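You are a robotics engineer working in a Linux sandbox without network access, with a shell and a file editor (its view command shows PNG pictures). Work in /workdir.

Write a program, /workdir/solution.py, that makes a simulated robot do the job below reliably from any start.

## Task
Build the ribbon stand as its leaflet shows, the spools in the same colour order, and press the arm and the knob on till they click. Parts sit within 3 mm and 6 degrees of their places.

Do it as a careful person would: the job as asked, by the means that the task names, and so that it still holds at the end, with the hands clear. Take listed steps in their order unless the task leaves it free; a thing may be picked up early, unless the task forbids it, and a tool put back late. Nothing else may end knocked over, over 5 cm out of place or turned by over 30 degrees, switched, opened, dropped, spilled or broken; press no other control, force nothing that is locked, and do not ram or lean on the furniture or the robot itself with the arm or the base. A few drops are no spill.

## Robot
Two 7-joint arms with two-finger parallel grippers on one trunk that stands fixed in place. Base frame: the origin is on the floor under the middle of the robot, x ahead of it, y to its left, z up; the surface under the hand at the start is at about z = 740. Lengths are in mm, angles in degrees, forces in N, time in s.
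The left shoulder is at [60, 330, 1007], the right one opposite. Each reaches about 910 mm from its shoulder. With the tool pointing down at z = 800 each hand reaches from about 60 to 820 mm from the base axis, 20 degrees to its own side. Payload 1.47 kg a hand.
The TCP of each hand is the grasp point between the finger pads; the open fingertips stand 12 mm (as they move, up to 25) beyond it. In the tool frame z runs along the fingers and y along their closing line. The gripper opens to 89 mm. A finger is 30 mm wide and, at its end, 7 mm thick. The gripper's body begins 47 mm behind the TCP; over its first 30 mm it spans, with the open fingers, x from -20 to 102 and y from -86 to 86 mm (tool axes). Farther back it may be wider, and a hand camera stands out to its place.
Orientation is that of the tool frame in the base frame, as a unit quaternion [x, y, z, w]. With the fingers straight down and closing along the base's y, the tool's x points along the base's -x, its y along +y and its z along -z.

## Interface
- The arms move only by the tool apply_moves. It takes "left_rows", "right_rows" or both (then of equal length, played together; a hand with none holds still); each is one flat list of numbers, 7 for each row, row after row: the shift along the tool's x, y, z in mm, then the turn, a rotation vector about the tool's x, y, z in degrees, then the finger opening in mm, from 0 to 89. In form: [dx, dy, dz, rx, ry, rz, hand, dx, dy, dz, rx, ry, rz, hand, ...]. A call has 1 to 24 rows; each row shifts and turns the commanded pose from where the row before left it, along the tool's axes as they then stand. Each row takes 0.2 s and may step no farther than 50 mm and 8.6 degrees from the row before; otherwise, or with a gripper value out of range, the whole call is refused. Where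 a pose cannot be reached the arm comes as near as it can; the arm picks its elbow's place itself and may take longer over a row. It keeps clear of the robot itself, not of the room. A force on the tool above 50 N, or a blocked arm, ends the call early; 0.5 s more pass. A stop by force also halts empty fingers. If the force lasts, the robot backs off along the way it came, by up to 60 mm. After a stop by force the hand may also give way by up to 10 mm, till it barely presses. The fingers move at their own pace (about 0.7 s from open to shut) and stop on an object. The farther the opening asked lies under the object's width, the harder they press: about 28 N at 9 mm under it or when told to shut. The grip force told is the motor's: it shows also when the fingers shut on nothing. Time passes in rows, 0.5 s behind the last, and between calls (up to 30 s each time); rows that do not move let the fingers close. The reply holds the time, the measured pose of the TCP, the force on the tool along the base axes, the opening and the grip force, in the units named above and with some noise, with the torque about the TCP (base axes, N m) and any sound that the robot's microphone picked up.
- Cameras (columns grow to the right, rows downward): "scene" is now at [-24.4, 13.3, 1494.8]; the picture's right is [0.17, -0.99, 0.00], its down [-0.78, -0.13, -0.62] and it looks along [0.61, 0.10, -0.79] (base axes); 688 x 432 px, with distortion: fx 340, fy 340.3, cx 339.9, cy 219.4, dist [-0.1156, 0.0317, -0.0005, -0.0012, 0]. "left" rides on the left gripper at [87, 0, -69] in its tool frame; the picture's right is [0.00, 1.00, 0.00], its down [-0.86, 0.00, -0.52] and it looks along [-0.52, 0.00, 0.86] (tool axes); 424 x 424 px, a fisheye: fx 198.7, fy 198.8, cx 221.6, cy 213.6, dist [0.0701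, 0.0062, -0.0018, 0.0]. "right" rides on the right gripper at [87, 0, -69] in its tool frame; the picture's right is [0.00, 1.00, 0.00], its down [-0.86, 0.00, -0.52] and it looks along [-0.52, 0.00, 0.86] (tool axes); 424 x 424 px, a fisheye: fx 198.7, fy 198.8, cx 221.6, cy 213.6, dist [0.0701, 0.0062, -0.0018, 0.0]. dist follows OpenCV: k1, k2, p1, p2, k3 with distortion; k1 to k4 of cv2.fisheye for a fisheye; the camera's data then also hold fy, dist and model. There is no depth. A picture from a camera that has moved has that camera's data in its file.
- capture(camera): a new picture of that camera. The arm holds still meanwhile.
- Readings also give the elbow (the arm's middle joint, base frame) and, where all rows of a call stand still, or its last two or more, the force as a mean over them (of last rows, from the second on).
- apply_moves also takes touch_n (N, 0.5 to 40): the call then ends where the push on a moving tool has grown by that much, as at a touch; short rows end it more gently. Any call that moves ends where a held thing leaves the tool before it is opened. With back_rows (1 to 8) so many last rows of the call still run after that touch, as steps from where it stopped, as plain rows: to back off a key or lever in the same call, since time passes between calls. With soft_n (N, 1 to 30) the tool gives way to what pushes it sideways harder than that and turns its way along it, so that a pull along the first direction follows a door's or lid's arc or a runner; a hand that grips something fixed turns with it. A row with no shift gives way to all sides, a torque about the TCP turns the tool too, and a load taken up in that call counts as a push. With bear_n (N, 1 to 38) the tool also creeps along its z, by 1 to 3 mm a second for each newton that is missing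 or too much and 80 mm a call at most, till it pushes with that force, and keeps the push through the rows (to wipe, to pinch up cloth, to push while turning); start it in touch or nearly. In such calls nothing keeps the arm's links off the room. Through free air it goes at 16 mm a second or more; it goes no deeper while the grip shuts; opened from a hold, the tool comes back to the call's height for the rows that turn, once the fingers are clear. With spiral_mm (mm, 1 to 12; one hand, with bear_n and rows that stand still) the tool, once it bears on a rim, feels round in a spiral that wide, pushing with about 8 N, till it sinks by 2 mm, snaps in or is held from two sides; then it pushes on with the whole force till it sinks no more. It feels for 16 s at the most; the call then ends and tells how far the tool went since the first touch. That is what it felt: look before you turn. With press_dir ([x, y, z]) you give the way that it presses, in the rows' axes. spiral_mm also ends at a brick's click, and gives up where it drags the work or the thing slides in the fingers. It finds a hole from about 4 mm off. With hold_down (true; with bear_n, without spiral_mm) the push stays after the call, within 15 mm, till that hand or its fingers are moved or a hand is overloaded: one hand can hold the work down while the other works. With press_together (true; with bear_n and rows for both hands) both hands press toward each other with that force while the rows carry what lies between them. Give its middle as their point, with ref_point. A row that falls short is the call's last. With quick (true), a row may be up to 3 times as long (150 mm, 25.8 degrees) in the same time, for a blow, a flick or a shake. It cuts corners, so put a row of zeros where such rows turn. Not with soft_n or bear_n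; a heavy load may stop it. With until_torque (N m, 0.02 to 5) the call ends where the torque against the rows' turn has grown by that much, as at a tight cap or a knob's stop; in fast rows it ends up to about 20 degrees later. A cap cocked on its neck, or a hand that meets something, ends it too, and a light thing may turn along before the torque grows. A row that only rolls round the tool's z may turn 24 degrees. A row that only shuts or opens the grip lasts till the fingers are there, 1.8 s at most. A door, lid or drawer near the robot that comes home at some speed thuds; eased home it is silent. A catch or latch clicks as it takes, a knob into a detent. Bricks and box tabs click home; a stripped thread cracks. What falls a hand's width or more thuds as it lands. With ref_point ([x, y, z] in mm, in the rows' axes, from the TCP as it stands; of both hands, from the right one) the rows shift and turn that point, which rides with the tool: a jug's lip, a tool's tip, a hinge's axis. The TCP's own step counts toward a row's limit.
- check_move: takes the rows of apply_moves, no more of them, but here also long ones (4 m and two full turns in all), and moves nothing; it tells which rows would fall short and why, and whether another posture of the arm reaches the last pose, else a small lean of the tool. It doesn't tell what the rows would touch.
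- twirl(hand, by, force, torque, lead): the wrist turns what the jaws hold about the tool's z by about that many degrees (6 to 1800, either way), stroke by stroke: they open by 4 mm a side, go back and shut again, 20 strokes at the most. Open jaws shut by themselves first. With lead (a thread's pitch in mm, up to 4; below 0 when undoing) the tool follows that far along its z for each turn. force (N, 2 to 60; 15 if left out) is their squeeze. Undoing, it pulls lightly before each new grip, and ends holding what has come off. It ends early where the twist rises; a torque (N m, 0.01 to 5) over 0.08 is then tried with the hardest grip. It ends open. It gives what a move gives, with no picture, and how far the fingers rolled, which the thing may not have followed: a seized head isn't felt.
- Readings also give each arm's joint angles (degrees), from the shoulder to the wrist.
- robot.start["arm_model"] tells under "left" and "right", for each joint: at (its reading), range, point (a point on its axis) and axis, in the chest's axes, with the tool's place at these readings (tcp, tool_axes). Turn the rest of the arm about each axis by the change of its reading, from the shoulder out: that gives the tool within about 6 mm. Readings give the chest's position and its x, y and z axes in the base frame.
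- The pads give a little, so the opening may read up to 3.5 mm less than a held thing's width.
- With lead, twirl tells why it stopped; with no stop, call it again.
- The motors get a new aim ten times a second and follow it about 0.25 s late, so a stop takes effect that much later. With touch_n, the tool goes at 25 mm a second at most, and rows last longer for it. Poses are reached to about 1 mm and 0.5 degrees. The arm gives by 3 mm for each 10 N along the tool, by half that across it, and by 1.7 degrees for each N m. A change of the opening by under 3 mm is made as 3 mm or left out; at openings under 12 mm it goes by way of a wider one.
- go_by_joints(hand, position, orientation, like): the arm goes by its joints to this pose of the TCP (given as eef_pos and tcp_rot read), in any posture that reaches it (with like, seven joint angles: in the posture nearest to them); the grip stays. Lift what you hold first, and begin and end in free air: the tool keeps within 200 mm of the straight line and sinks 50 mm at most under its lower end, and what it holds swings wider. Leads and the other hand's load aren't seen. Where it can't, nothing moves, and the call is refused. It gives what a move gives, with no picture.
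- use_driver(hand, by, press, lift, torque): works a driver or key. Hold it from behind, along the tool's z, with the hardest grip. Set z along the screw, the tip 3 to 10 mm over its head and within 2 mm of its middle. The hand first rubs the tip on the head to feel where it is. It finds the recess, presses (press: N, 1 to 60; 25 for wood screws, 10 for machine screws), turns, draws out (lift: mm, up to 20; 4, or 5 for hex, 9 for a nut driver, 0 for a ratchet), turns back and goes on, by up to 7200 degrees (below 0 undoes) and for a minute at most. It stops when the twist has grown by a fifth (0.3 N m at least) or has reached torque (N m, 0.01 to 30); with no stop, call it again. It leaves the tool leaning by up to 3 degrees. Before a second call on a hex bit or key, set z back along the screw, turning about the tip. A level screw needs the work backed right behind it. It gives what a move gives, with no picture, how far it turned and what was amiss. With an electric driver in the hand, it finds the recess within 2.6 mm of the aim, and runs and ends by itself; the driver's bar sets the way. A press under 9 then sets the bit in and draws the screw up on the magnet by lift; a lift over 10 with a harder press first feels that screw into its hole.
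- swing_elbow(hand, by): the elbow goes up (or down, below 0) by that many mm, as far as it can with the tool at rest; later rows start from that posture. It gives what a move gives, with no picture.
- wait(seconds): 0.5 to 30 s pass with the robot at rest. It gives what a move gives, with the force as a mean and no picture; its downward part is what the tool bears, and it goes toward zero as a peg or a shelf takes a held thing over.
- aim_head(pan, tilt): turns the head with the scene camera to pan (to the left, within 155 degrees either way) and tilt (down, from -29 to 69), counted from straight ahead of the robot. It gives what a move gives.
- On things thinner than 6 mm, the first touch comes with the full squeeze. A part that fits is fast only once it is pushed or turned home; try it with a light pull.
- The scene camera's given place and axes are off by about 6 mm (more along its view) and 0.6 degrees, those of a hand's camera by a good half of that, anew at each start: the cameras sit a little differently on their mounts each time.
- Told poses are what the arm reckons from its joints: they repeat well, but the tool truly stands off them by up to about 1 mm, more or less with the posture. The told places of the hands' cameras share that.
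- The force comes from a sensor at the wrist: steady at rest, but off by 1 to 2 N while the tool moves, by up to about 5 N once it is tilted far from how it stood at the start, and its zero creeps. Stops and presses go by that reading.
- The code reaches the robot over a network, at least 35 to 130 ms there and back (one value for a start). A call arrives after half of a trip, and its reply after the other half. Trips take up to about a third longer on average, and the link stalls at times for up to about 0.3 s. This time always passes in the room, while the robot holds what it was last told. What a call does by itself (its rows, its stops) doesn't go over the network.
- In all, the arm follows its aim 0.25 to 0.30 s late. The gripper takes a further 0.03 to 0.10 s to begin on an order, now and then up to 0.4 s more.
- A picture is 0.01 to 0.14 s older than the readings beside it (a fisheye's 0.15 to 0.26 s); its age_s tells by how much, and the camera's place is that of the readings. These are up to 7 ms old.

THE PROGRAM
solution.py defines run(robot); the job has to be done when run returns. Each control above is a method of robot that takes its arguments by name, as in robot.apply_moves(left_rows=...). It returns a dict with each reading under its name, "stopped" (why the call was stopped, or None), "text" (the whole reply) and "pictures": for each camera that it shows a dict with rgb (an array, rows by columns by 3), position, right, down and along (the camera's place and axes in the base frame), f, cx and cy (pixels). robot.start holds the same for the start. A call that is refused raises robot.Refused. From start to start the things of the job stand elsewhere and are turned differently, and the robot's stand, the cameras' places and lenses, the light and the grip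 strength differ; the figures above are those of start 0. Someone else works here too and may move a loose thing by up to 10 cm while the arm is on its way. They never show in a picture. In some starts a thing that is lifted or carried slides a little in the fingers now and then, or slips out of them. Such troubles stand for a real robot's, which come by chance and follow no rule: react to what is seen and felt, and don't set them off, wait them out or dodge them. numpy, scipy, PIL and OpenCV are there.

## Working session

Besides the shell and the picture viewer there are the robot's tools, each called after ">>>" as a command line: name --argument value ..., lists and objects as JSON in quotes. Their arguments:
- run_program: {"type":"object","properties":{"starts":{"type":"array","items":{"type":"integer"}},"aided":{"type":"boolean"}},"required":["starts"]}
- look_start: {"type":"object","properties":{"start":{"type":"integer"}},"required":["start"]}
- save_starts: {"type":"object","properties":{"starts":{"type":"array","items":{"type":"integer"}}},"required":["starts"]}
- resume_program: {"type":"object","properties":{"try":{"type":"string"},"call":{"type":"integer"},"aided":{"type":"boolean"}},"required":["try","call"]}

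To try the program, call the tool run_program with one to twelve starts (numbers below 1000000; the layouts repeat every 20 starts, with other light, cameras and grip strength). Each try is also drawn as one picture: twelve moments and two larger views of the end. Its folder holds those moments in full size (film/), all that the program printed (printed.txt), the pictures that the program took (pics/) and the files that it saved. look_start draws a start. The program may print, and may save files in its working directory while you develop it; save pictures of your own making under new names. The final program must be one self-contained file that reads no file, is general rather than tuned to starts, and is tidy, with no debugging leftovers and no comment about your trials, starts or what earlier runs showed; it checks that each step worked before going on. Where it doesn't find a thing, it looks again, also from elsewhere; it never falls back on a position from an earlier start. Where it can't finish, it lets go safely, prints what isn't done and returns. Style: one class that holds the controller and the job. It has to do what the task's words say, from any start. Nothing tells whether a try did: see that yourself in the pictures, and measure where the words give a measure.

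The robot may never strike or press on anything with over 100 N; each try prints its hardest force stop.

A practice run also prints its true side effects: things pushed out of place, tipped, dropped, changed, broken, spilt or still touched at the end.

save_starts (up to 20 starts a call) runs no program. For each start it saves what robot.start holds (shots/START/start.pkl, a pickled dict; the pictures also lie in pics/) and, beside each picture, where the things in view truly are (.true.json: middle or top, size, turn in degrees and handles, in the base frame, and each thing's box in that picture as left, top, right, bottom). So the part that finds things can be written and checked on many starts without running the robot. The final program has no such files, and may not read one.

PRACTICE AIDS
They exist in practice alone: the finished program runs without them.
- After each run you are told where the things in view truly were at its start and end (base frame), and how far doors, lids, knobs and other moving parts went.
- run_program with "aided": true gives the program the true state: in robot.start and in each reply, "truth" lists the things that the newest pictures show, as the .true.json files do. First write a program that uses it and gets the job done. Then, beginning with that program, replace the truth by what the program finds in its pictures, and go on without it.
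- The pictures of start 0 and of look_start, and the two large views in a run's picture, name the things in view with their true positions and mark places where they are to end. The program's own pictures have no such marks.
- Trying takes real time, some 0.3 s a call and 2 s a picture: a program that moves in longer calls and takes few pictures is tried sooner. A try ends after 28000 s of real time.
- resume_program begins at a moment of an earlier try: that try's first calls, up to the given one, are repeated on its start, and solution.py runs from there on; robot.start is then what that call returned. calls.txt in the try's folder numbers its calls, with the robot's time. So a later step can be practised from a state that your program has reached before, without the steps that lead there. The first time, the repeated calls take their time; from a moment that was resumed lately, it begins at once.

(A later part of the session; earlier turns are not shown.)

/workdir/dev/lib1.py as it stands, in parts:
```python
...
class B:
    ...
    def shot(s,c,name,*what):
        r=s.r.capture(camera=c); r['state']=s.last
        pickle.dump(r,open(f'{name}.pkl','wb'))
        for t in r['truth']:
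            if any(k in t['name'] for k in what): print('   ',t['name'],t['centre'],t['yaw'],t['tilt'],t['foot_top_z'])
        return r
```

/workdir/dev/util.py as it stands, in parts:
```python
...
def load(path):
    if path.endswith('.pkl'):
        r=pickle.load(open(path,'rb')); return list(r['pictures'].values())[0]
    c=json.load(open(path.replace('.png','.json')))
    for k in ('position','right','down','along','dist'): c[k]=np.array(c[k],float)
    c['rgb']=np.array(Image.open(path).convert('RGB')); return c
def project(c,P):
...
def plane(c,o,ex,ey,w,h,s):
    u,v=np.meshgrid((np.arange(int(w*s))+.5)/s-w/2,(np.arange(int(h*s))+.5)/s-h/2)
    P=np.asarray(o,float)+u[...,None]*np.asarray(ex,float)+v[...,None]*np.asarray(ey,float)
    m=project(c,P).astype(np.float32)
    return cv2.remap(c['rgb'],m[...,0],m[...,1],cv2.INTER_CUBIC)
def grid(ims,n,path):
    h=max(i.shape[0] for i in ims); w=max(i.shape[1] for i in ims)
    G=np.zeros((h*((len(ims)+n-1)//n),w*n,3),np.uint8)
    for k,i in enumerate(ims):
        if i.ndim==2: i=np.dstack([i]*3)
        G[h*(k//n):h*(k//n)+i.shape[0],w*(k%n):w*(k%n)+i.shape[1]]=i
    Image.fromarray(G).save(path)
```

>>> run_program --starts '[0,4,7,11,12,15,16,17]' --aided true

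```text
start 0: the program ran to its end; ended at 21 s after 17 calls; force stops 0; side effects: none; picture: runs/013_start0/film.png
truly, at the start (base frame, mm): ribbon stand plinth middle [594.0, -102.0, 754.0], turned -91.0 degrees; ribbon stand upright middle [621.0, 134.0, 751.0], turned -179.0 degrees; satin ribbon spool middle [484.0, 297.0, 750.0], turned -110.0 degrees; satin ribbon spool middle [594.0, 271.0, 750.0], turned 149.0 degrees; satin ribbon spool middle [537.0, 398.0, 750.0], turned 175.0 degrees; satin ribbon spool middle [495.0, 170.0, 750.0], turned 141.0 degrees; satin ribbon spool middle [634.0, 395.0, 750.0], turned 135.0 degrees; ribbon stand arm middle [423.0, 19.0, 760.0], turned 15.0 degrees; ribbon stand knob middle [719.0, 362.0, 750.0], turned 77.0 degrees; dowel rest middle [425.0, 13.0, 750.0], turned -75.0 degrees; pressure cup middle [482.0, -255.0, 747.0], turned -90.0 degrees; waxer thumb nut middle [482.0, -335.0, 747.0], turned -90.0 degrees
truly, at the end (base frame, mm): ribbon stand plinth middle [594.0, -102.0, 754.0], turned -91.0 degrees; ribbon stand upright middle [621.0, 134.0, 751.0], turned -179.0 degrees; satin ribbon spool middle [484.0, 297.0, 750.0], turned -110.0 degrees; satin ribbon spool middle [594.0, 271.0, 750.0], turned 149.0 degrees; satin ribbon spool middle [537.0, 398.0, 750.0], turned 175.0 degrees; satin ribbon spool middle [495.0, 170.0, 750.0], turned 141.0 degrees; satin ribbon spool middle [634.0, 395.0, 750.0], turned 135.0 degrees; ribbon stand arm middle [423.0, 19.0, 760.0], turned 15.0 degrees; ribbon stand knob middle [719.0, 362.0, 750.0], turned 77.0 degrees; dowel rest middle [425.0, 13.0, 750.0], turned -75.0 degrees; worn wax ring middle [482.0, -415.0, 748.0], turned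 -90.0 degrees; waxer thumb nut middle [482.0, -335.0, 747.0], turned -90.0 degrees; pressure cup middle [482.0, -255.0, 747.0], turned -90.0 degrees; scrap tray middle [492.0, -545.0, 753.0], turned -90.0 degrees; new wax ring middle [592.0, -485.0, 748.0], turned -90.0 degrees

start 4: the program ran to its end; ended at 16 s after 17 calls; force stops 0; side effects: none; picture: runs/013_start4/film.png
truly, at the start (base frame, mm): ribbon stand plinth middle [605.0, -89.0, 754.0], turned 172.0 degrees; ribbon stand upright middle [640.0, 61.0, 751.0], turned -42.0 degrees; satin ribbon spool middle [540.0, 331.0, 750.0], turned -87.0 degrees; satin ribbon spool middle [640.0, 319.0, 750.0], turned -143.0 degrees; satin ribbon spool middle [510.0, 55.0, 750.0], turned 22.0 degrees; satin ribbon spool middle [477.0, 179.0, 750.0], turned 117.0 degrees; satin ribbon spool middle [428.0, 323.0, 750.0], turned -42.0 degrees; ribbon stand arm middle [437.0, -86.0, 760.0], turned -9.0 degrees; ribbon stand knob middle [559.0, 225.0, 750.0], turned -54.0 degrees; dowel rest middle [437.0, -93.0, 750.0], turned -99.0 degrees; pressure cup middle [482.0, -255.0, 747.0], turned -90.0 degrees; waxer thumb nut middle [482.0, -335.0, 747.0], turned -90.0 degrees
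truly, at the end (base frame, mm): ribbon stand plinth middle [605.0, -89.0, 754.0], turned 172.0 degrees; ribbon stand upright middle [640.0, 61.0, 751.0], turned -42.0 degrees; satin ribbon spool middle [540.0, 331.0, 750.0], turned -87.0 degrees; satin ribbon spool middle [640.0, 319.0, 750.0], turned -143.0 degrees; satin ribbon spool middle [510.0, 55.0, 750.0], turned 22.0 degrees; satin ribbon spool middle [477.0, 179.0, 750.0], turned 117.0 degrees; satin ribbon spool middle [428.0, 323.0, 750.0], turned -42.0 degrees; ribbon stand arm middle [437.0, -86.0, 760.0], turned -9.0 degrees; ribbon stand knob middle [559.0, 225.0, 750.0], turned -54.0 degrees; worn wax ring middle [482.0, -415.0, 748.0], turned -90.0 degrees; waxer thumb nut middle [482.0, -335.0, 747.0], turned -90.0 degrees; pressure cup middle [482.0, -255.0, 747.0], turned -90.0 degrees; scrap tray middle [492.0, -545.0, 753.0], turned -90.0 degrees; new wax ring middle [592.0, -485.0, 748.0], turned -90.0 degrees; dowel rest middle [437.0, -93.0, 750.0], turned -99.0 degrees

start 7: the program ran to its end; ended at 23 s after 17 calls; force stops 0; side effects: none; picture: runs/013_start7/film.png
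truly, at the start (base frame, mm): ribbon stand plinth middle [518.0, 35.0, 754.0], turned -97.0 degrees; ribbon stand upright middle [530.0, 279.0, 751.0], turned -155.0 degrees; satin ribbon spool middle [426.0, 280.0, 750.0], turned 91.0 degrees; satin ribbon spool middle [557.0, 387.0, 750.0], turned 118.0 degrees; satin ribbon spool middle [391.0, 447.0, 750.0], turned -165.0 degrees; satin ribbon spool middle [295.0, 328.0, 750.0], turned 45.0 degrees; satin ribbon spool middle [343.0, 540.0, 750.0], turned -10.0 degrees; ribbon stand arm middle [369.0, 128.0, 760.0], turned -18.0 degrees; ribbon stand knob middle [522.0, 170.0, 750.0], turned 68.0 degrees; dowel rest middle [369.0, 122.0, 750.0], turned -108.0 degrees; pressure cup middle [382.0, -105.0, 747.0], turned -90.0 degrees; waxer thumb nut middle [382.0, -185.0, 747.0], turned -90.0 degrees; ribbon stand leaflet middle [725.0, 266.0, 873.0], turned -88.0 degrees; worn wax ring middle [382.0, -265.0, 748.0], turned -90.0 degrees; yarn waxer leaflet middle [721.0, -245.0, 873.0], turned -90.0 degrees; new wax ring middle [492.0, -335.0, 748.0], turned -90.0 degrees
truly, at the end (base frame, mm): ribbon stand plinth middle [518.0, 35.0, 754.0], turned -97.0 degrees; ribbon stand upright middle [530.0, 279.0, 751.0], turned -155.0 degrees; satin ribbon spool middle [426.0, 280.0, 750.0], turned 91.0 degrees; satin ribbon spool middle [557.0, 387.0, 750.0], turned 118.0 degrees; satin ribbon spool middle [391.0, 447.0, 750.0], turned -165.0 degrees; satin ribbon spool middle [295.0, 328.0, 750.0], turned 45.0 degrees; satin ribbon spool middle [343.0, 540.0, 750.0], turned -10.0 degrees; ribbon stand arm middle [369.0, 128.0, 760.0], turned -18.0 degrees; ribbon stand knob middle [522.0, 170.0, 750.0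], turned 68.0 degrees; scrap tray middle [392.0, -395.0, 753.0], turned -90.0 degrees; pressure cup middle [382.0, -105.0, 747.0], turned -90.0 degrees; dowel rest middle [369.0, 122.0, 750.0], turned -108.0 degrees; new wax ring middle [492.0, -335.0, 748.0], turned -90.0 degrees; worn wax ring middle [382.0, -265.0, 748.0], turned -90.0 degrees; waxer thumb nut middle [382.0, -185.0, 747.0], turned -90.0 degrees; yarn waxer leaflet middle [721.0, -245.0, 873.0], turned -90.0 degrees

start 11: the program ran to its end; ended at 16 s after 17 calls; force stops 0; side effects: none; picture: runs/013_start11/film.png
truly, at the start (base frame, mm): ribbon stand plinth middle [665.0, 38.0, 754.0], turned 61.0 degrees; ribbon stand upright middle [682.0, 244.0, 751.0], turned 126.0 degrees; satin ribbon spool middle [596.0, 454.0, 750.0], turned -48.0 degrees; satin ribbon spool middle [483.0, 455.0, 750.0], turned -82.0 degrees; satin ribbon spool middle [792.0, 454.0, 750.0], turned 174.0 degrees; satin ribbon spool middle [476.0, 330.0, 750.0], turned 118.0 degrees; satin ribbon spool middle [570.0, 274.0, 750.0], turned -72.0 degrees; ribbon stand arm middle [528.0, 26.0, 760.0], turned 7.0 degrees; ribbon stand knob middle [493.0, 170.0, 750.0], turned -14.0 degrees; dowel rest middle [530.0, 20.0, 750.0], turned -83.0 degrees; pressure cup middle [532.0, -155.0, 747.0], turned -90.0 degrees; waxer thumb nut middle [532.0, -235.0, 747.0], turned -90.0 degrees; worn wax ring middle [532.0, -315.0, 748.0], turned -90.0 degrees; ribbon stand leaflet middle [871.0, 185.0, 873.0], turned -90.0 degrees
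truly, at the end (base frame, mm): ribbon stand plinth middle [665.0, 38.0, 754.0], turned 61.0 degrees; ribbon stand upright middle [682.0, 244.0, 751.0], turned 126.0 degrees; satin ribbon spool middle [596.0, 454.0, 750.0], turned -48.0 degrees; satin ribbon spool middle [483.0, 455.0, 750.0], turned -82.0 degrees; satin ribbon spool middle [792.0, 454.0, 750.0], turned 174.0 degrees; satin ribbon spool middle [476.0, 330.0, 750.0], turned 118.0 degrees; satin ribbon spool middle [570.0, 274.0, 750.0], turned -72.0 degrees; ribbon stand arm middle [528.0, 26.0, 760.0], turned 7.0 degrees; ribbon stand knob middle [493.0, 170.0, 750.0], turned -14.0 degrees; scrap tray middle [542.0, -445.0, 753.0], turned -90.0 degrees; worn wax ring middle [532.0, -315.0, 748.0], turned -90.0 degrees; waxer thumb nut middle [532.0, -235.0, 747.0], turned -90.0 degrees; dowel rest middle [530.0, 20.0, 750.0], turned -83.0 degrees; new wax ring middle [642.0, -385.0, 748.0], turned -90.0 degrees; pressure cup middle [532.0, -155.0, 747.0], turned -90.0 degrees

start 12: the program ran to its end; ended at 17 s after 17 calls; force stops 0; side effects: none; picture: runs/013_start12/film.png
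truly, at the start (base frame, mm): ribbon stand plinth middle [713.0, 70.0, 754.0], turned -90.0 degrees; ribbon stand upright middle [667.0, 235.0, 751.0], turned 154.0 degrees; satin ribbon spool middle [513.0, 432.0, 750.0], turned -32.0 degrees; satin ribbon spool middle [615.0, 338.0, 750.0], turned 0.0 degrees; satin ribbon spool middle [617.0, 131.0, 750.0], turned -2.0 degrees; satin ribbon spool middle [499.0, 305.0, 750.0], turned 60.0 degrees; satin ribbon spool middle [761.0, 450.0, 750.0], turned -160.0 degrees; ribbon stand arm middle [544.0, 103.0, 760.0], turned -2.0 degrees; ribbon stand knob middle [617.0, 45.0, 750.0], turned -179.0 degrees; dowel rest middle [545.0, 97.0, 750.0], turned -92.0 degrees; pressure cup middle [532.0, -155.0, 747.0], turned -90.0 degrees; waxer thumb nut middle [532.0, -235.0, 747.0], turned -90.0 degrees
truly, at the end (base frame, mm): ribbon stand plinth middle [713.0, 70.0, 754.0], turned -90.0 degrees; ribbon stand upright middle [667.0, 235.0, 751.0], turned 154.0 degrees; satin ribbon spool middle [513.0, 432.0, 750.0], turned -32.0 degrees; satin ribbon spool middle [615.0, 338.0, 750.0], turned 0.0 degrees; satin ribbon spool middle [617.0, 131.0, 750.0], turned -2.0 degrees; satin ribbon spool middle [499.0, 305.0, 750.0], turned 60.0 degrees; satin ribbon spool middle [761.0, 450.0, 750.0], turned -160.0 degrees; ribbon stand arm middle [544.0, 103.0, 760.0], turned -2.0 degrees; ribbon stand knob middle [617.0, 45.0, 750.0], turned -179.0 degrees; scrap tray middle [542.0, -445.0, 753.0], turned -90.0 degrees; worn wax ring middle [532.0, -315.0, 748.0], turned -90.0 degrees; dowel rest middle [545.0, 97.0, 750.0], turned -92.0 degrees; waxer thumb nut middle [532.0, -235.0, 747.0], turned -90.0 degrees; new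 wax ring middle [642.0, -385.0, 748.0], turned -90.0 degrees; pressure cup middle [532.0, -155.0, 747.0], turned -90.0 degrees

start 15: the program ran to its end; ended at 21 s after 17 calls; force stops 0; side effects: none; picture: runs/013_start15/film.png
truly, at the start (base frame, mm): ribbon stand plinth middle [461.0, -4.0, 754.0], turned 56.0 degrees; ribbon stand upright middle [412.0, 222.0, 751.0], turned -66.0 degrees; satin ribbon spool middle [363.0, 463.0, 750.0], turned 78.0 degrees; satin ribbon spool middle [517.0, 420.0, 750.0], turned -18.0 degrees; satin ribbon spool middle [527.0, 330.0, 750.0], turned 3.0 degrees; satin ribbon spool middle [294.0, 252.0, 750.0], turned 95.0 degrees; satin ribbon spool middle [403.0, 348.0, 750.0], turned -124.0 degrees; ribbon stand arm middle [285.0, 18.0, 760.0], turned 32.0 degrees; ribbon stand knob middle [490.0, 505.0, 750.0], turned -132.0 degrees; ribbon stand leaflet middle [672.0, 156.0, 873.0], turned -90.0 degrees; dowel rest middle [289.0, 14.0, 750.0], turned -58.0 degrees; pressure cup middle [332.0, -155.0, 747.0], turned -90.0 degrees; waxer thumb nut middle [332.0, -235.0, 747.0], turned -90.0 degrees; yarn waxer leaflet middle [671.0, -295.0, 873.0], turned -90.0 degrees; worn wax ring middle [332.0, -315.0, 748.0], turned -90.0 degrees
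truly, at the end (base frame, mm): ribbon stand plinth middle [461.0, -4.0, 754.0], turned 56.0 degrees; ribbon stand upright middle [412.0, 222.0, 751.0], turned -66.0 degrees; satin ribbon spool middle [363.0, 463.0, 750.0], turned 78.0 degrees; satin ribbon spool middle [517.0, 420.0, 750.0], turned -18.0 degrees; satin ribbon spool middle [527.0, 330.0, 750.0], turned 3.0 degrees; satin ribbon spool middle [294.0, 252.0, 750.0], turned 95.0 degrees; satin ribbon spool middle [403.0, 348.0, 750.0], turned -124.0 degrees; ribbon stand arm middle [285.0, 18.0, 760.0], turned 32.0 degrees; ribbon stand knob middle [490.0, 505.0, 750.0], turned -132.0 degrees; scrap tray middle [342.0, -445.0, 753.0], turned -90.0 degrees; new wax ring middle [442.0, -385.0, 748.0], turned -90.0 degrees; dowel rest middle [289.0, 14.0, 750.0], turned -58.0 degrees; worn wax ring middle [332.0, -315.0, 748.0], turned -90.0 degrees; pressure cup middle [332.0, -155.0, 747.0], turned -90.0 degrees; waxer thumb nut middle [332.0, -235.0, 747.0], turned -90.0 degrees; ribbon stand leaflet middle [672.0, 156.0, 873.0], turned -90.0 degrees

start 16: the program ran to its end; ended at 17 s after 17 calls; force stops 0; side effects: none; picture: runs/013_start16/film.png
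truly, at the start (base frame, mm): ribbon stand plinth middle [661.0, -57.0, 754.0], turned 55.0 degrees; ribbon stand upright middle [527.0, 192.0, 751.0], turned 90.0 degrees; satin ribbon spool middle [607.0, 410.0, 750.0], turned -85.0 degrees; satin ribbon spool middle [716.0, 234.0, 750.0], turned 26.0 degrees; satin ribbon spool middle [706.0, 114.0, 750.0], turned -144.0 degrees; satin ribbon spool middle [487.0, 415.0, 750.0], turned 65.0 degrees; satin ribbon spool middle [606.0, 227.0, 750.0], turned -81.0 degrees; ribbon stand arm middle [494.0, -2.0, 760.0], turned 1.0 degrees; ribbon stand knob middle [571.0, 345.0, 750.0], turned -129.0 degrees; dowel rest middle [495.0, -8.0, 750.0], turned -89.0 degrees; pressure cup middle [532.0, -205.0, 747.0], turned -90.0 degrees; ribbon stand leaflet middle [879.0, 150.0, 873.0], turned -89.0 degrees; waxer thumb nut middle [532.0, -285.0, 747.0], turned -90.0 degrees
truly, at the end (base frame, mm): ribbon stand plinth middle [661.0, -57.0, 754.0], turned 55.0 degrees; ribbon stand upright middle [527.0, 192.0, 751.0], turned 90.0 degrees; satin ribbon spool middle [607.0, 410.0, 750.0], turned -85.0 degrees; satin ribbon spool middle [716.0, 234.0, 750.0], turned 26.0 degrees; satin ribbon spool middle [706.0, 114.0, 750.0], turned -144.0 degrees; satin ribbon spool middle [487.0, 415.0, 750.0], turned 65.0 degrees; satin ribbon spool middle [606.0, 227.0, 750.0], turned -81.0 degrees; ribbon stand arm middle [494.0, -2.0, 760.0], turned 1.0 degrees; ribbon stand knob middle [571.0, 345.0, 750.0], turned -129.0 degrees; worn wax ring middle [532.0, -365.0, 748.0], turned -90.0 degrees; scrap tray middle [542.0, -495.0, 753.0], turned -90.0 degrees; waxer thumb nut middle [532.0, -285.0, 747.0], turned -90.0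 degrees; pressure cup middle [532.0, -205.0, 747.0], turned -90.0 degrees; new wax ring middle [642.0, -435.0, 748.0], turned -90.0 degrees; dowel rest middle [495.0, -8.0, 750.0], turned -89.0 degrees

start 17: the program ran to its end; ended at 21 s after 17 calls; force stops 0; side effects: none; picture: runs/013_start17/film.png
truly, at the start (base frame, mm): ribbon stand plinth middle [627.0, -6.0, 754.0], turned -78.0 degrees; ribbon stand upright middle [582.0, 155.0, 751.0], turned -177.0 degrees; satin ribbon spool middle [573.0, 250.0, 750.0], turned 20.0 degrees; satin ribbon spool middle [751.0, 347.0, 750.0], turned 125.0 degrees; satin ribbon spool middle [658.0, 247.0, 750.0], turned -95.0 degrees; satin ribbon spool middle [446.0, 137.0, 750.0], turned -43.0 degrees; satin ribbon spool middle [428.0, 318.0, 750.0], turned 27.0 degrees; ribbon stand arm middle [440.0, -11.0, 760.0], turned -31.0 degrees; ribbon stand knob middle [574.0, 388.0, 750.0], turned -55.0 degrees; dowel rest middle [438.0, -16.0, 750.0], turned -121.0 degrees; pressure cup middle [482.0, -255.0, 747.0], turned -90.0 degrees; waxer thumb nut middle [482.0, -335.0, 747.0], turned -90.0 degrees; ribbon stand leaflet middle [820.0, 66.0, 873.0], turned -93.0 degrees; worn wax ring middle [482.0, -415.0, 748.0], turned -90.0 degrees
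truly, at the end (base frame, mm): ribbon stand plinth middle [627.0, -6.0, 754.0], turned -78.0 degrees; ribbon stand upright middle [582.0, 155.0, 751.0], turned -177.0 degrees; satin ribbon spool middle [573.0, 250.0, 750.0], turned 20.0 degrees; satin ribbon spool middle [751.0, 347.0, 750.0], turned 125.0 degrees; satin ribbon spool middle [658.0, 247.0, 750.0], turned -95.0 degrees; satin ribbon spool middle [446.0, 137.0, 750.0], turned -43.0 degrees; satin ribbon spool middle [428.0, 318.0, 750.0], turned 27.0 degrees; ribbon stand arm middle [440.0, -11.0, 760.0], turned -31.0 degrees; ribbon stand knob middle [574.0, 388.0, 750.0], turned -55.0 degrees; dowel rest middle [438.0, -16.0, 750.0], turned -121.0 degrees; worn wax ring middle [482.0, -415.0, 748.0], turned -90.0 degrees; waxer thumb nut middle [482.0, -335.0, 747.0], turned -90.0 degrees; pressure cup middle [482.0, -255.0, 747.0], turned -90.0 degrees; scrap tray middle [492.0, -545.0, 753.0], turned -90.0 degrees; new wax ring middle [592.0, -485.0, 748.0], turned -90.0 degrees; ribbon stand leaflet middle [820.0, 66.0, 873.0], turned -93.0 degrees
```

```bash
cd /workdir; python3 -c "
import sys,glob; sys.path.insert(0,'dev')
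from util import *
ims=[]
for s in (15,16):
    d=sorted(glob.glob(f'runs/*_start{s}'))[-1]
    ims+=[load(f'{d}/v{i}.pkl')['rgb'] for i in (2,3,4)]
grid(ims,3,'v/a.png')
"
```

```text
(no output)
```

View /workdir/v/a.png

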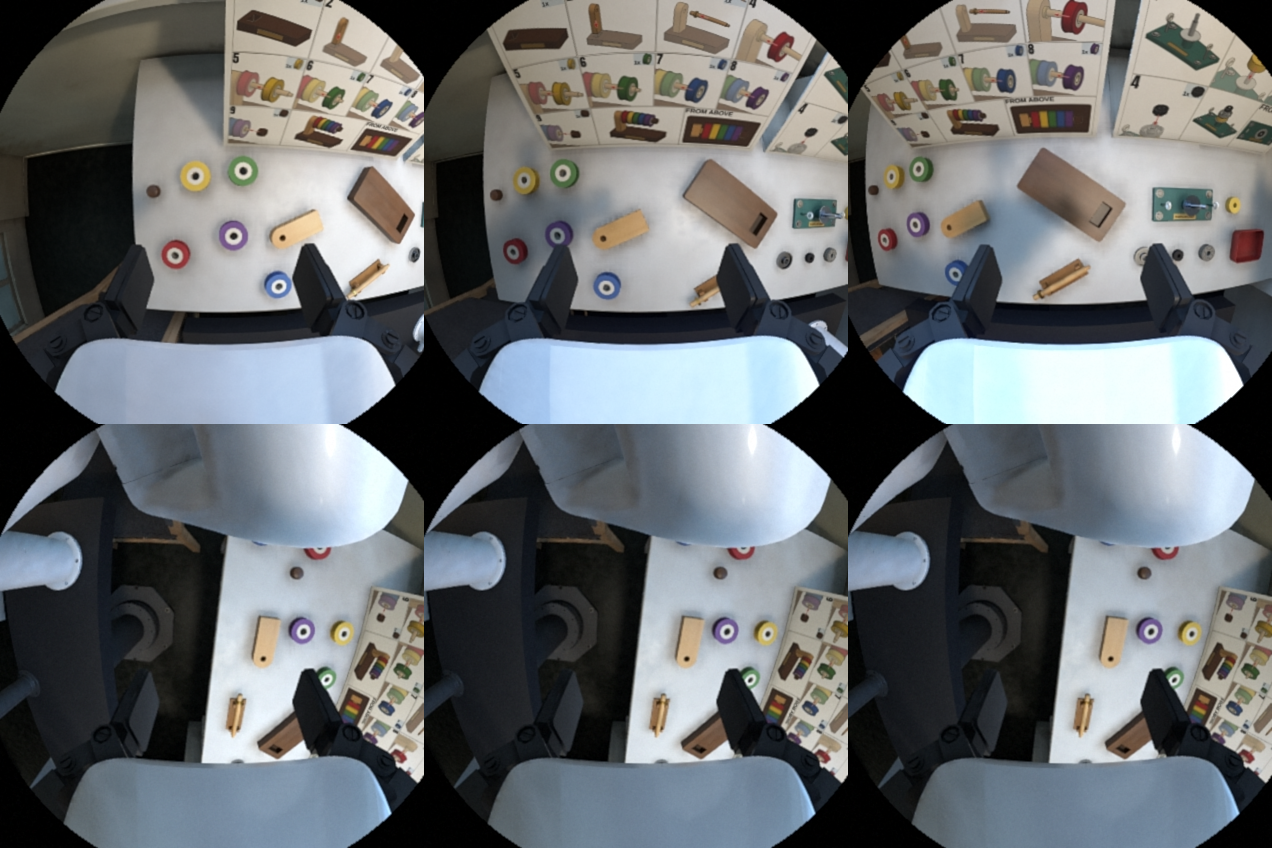

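```bash
cd /workdir; python3 -c "
import pickle
for s in (0,4,7,11,12,15,16,17):
    print(s,[ (pickle.load(open(f'runs/013_start{s}/v{i}.pkl','rb'))['state']['left_joint angles']) for i in (1,2)])
st=pickle.load(open(f'runs/013_start16/v2.pkl','rb'))['state']
print([l for l in st['text'].split('\n') if not l.startswith(('right','chest','head'))])
print(open('runs/013_start16/calls.txt').read())
for s in range(20):
    d=pickle.load(open(f'shots/{s}/start.pkl','rb')); print(s,[round(x) for x in d['left_joint angles']],[round(x) for x in d['right_joint angles']])
"
```

```text
0 [[-56.9, -39.8, 59.1, 115.7, 25.6, 93.9, 128.6], [-12.8, -38.0, 4.7, 148.5, 9.1, 44.9, -13.4]]
4 [[112.1, -48.0, -60.0, 113.7, -37.8, 104.0, -165.2], [149.2, -96.4, -35.7, 114.6, -72.6, 155.3, -175.2]]
7 [[-38.8, -25.5, 50.6, 116.5, 13.3, 88.9, 141.4], [-0.5, -38.0, -6.1, 148.5, -1.6, 44.4, -5.2]]
11 [[112.3, -48.6, -60.0, 113.6, -38.0, 104.1, -164.9], [149.1, -96.5, -35.6, 114.7, -72.7, 155.1, -175.4]]
12 [[112.5, -48.5, -60.1, 113.5, -38.1, 104.3, -164.9], [149.2, -96.5, -35.7, 114.7, -72.7, 155.2, -175.3]]
15 [[-26.5, -20.7, 42.0, 116.9, 8.3, 87.4, 146.5], [5.6, -38.4, -11.3, 148.3, -7.2, 44.8, -0.7]]
16 [[112.5, -48.4, -60.2, 113.5, -38.0, 104.2, -164.9], [149.2, -96.5, -35.6, 114.6, -72.5, 155.2, -175.2]]
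17 [[-25.6, -20.4, 41.4, 116.9, 7.9, 87.3, 147.1], [6.1, -38.6, -11.8, 148.6, -7.4, 44.6, -0.5]]
['time_s: 12.3', 'left_eef_pos: [411.2, 247.7, 1044.3]', 'left_tcp_rot: [0.655, 0.746, 0.103, -0.066]', 'left_ft_force: [0.3, -0.2, 0.7]', 'left_mean force: [0.35, -0.14, 0.67]', 'left_moment: [0.02, 0.06, 0.01]', 'left_width: 88.8', 'left_grip_force: 0.2', 'left_joint angles: [149.2, -96.5, -35.6, 114.6, -72.5, 155.2, -175.2]', 'left_elbow: [329.8, 455.0, 1016.0]', "left joints allow a turn about the tool's z of: [0.0, -360.0]"]
1 1.1 s wait
2 4.1 s apply_moves
3 5.5 s apply_moves
4 6.5 s apply_moves
5 6.6 s capture
6 8.3 s apply_moves
7 9.3 s apply_moves
8 9.5 s capture
9 11.3 s apply_moves
10 12.3 s apply_moves
11 12.5 s capture
12 13.3 s apply_moves
13 14.4 s apply_moves
14 14.5 s capture
15 15.3 s apply_moves
16 16.4 s apply_moves
17 16.5 s capture

0 [-85, -26, 61, 110, 23, 84, 152] [38, -8, 4, 109, 0, 79, -139]
1 [-45, -17, 12, 114, 4, 82, 146] [43, 19, 4, 86, -1, 76, -133]
2 [-49, -36, 22, 140, 14, 74, 146] [33, 12, 9, 94, -2, 74, -137]
3 [-60, -16, 38, 123, 11, 70, 153] [45, 5, 5, 90, 0, 85, -130]
4 [60, -31, -33, 119, -16, 88, -148] [37, -12, 2, 110, 0, 81, -141]
5 [-63, -16, 42, 118, 11, 74, 155] [16, 13, 24, 89, -5, 79, -140]
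6 [-36, -15, -21, 127, -6, 67, 126] [28, -1, 5, 105, 0, 76, -147]
7 [-62, -25, 21, 118, 9, 86, 137] [36, 12, 7, 95, -2, 72, -137]
8 [69, -50, -37, 125, -28, 98, -141] [36, 9, 5, 89, -1, 82, -139]
9 [-56, -24, 38, 113, 14, 86, 158] [29, 7, 10, 99, -1, 74, -141]
10 [-43, -20, 13, 115, 4, 84, 150] [34, 12, 9, 95, -2, 72, -137]
11 [63, -33, -50, 118, -25, 85, -159] [12, 21, 28, 81, -10, 81, -140]
12 [61, -31, -44, 124, -21, 80, -155] [25, 6, 14, 90, -2, 84, -141]
13 [46, -33, -33, 129, -18, 80, -160] [28, 2, 7, 105, 0, 73, -144]
14 [-70, -19, 47, 126, 15, 68, 149] [36, -10, 4, 109, 1, 81, -140]
15 [-46, -38, 12, 141, 8, 76, 141] [36, 12, 6, 96, -2, 72, -137]
16 [93, -36, -76, 110, -35, 82, -154] [45, -5, -2, 103, 0, 82, -137]
17 [-46, -16, 22, 122, 6, 73, 154] [27, -2, 5, 111, 0, 71, -148]
18 [67, -45, -36, 124, -25, 95, -143] [26, 8, 14, 96, -2, 77, -140]
19 [-60, -19, 34, 123, 11, 73, 149] [31, 9, 10, 87, -2, 84, -139]
```

```bash
cd /workdir; cat > dev/colours.py <<'EOF'
import sys,glob; sys.path.insert(0,'dev')
from util import *
import colorsys
data=[]
pics=[(load(f'shots/{s}/pics/000_{c}.png'),json.load(open(f'shots/{s}/pics/000_{c}.true.json'))['things']) for s in range(20) for c in ('left','right')]
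for f in glob.glob('runs/013_*/v[0-4].pkl'):
    r=pickle.load(open(f,'rb')); pics.append((r['pictures']['left'],r['truth']))
for c,th in pics:
    o=plane(c,[520,c['position'][1],740],[1,0,0],[0,1,0],400,500,0.25).reshape(-1,3).astype(float)
    L=o.min(1); W=np.median(o[L>np.percentile(L,65)],0)
    for t in th:
        n=t['name'].split()[-1]; p=np.array(t['centre']); p[2]=t['foot_top_z'][1]
        if n=='spool': p[0]+=22
        if n=='arm': p[2]=763
        if n in('ring','cup'): p[0]+=13
        if n=='nut': p[0]+=8
        if n=='rest': p[2]=744; p[0]-=15
        if n in('leaflet',): continue
        for nn,pp in ((n,p),('table',np.array([t['centre'][0]+48,t['centre'][1],740]))):
            if nn=='table' and n not in('spool',): continue
            u,v=project(c,pp).round().astype(int)
            if not(20<u<400 and 20<v<235): continue
            col=c['rgb'][v-1:v+2,u-1:u+2].reshape(-1,3).mean(0); q=np.log((col/W)+0.05)
            data.append((nn,q[0]-q[1],(q[0]+q[1])/2-q[2],q.mean(),col))
im=np.full((700,1400,3),255,np.uint8)
cols=dict(table=(150,150,150),plinth=(0,0,0),knob=(255,0,255),upright=(255,128,0),arm=(0,200,200),rest=(0,90,90),nut=(0,0,255),ring=(0,160,0),cup=(0,160,0),tray=(120,0,0))
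for k in np.arange(-1.5,1.6,.5):
    cv2.line(im,(int(300+k*250),0),(int(300+k*250),700),(220,220,220) if k else (150,150,150)); cv2.line(im,(0,int(380-k*250)),(1400,int(380-k*250)),(220,220,220) if k else (150,150,150)); cv2.line(im,(int(1280+(k-1.5)*250),0),(int(1280+(k-1.5)*250),700),(220,220,220))
for n,a,b,l,col in data:
    cc=cols.get(n,tuple(int(x) for x in col))
    cv2.circle(im,(int(300+a*250),int(380-b*250)),4 if n=='spool' else 2,cc,1 if n=='spool' else -1)
    cv2.circle(im,(int(1280+l*250),int(380-(a/2+b)*250)),4 if n=='spool' else 2,cc,1 if n=='spool' else -1)
for i,(n,cc) in enumerate(cols.items()): cv2.putText(im,n,(5,15+15*i),0,.5,cc)
Image.fromarray(im).save('v/a.png')
EOF
python3 dev/colours.py
```

```text
(no output)
```

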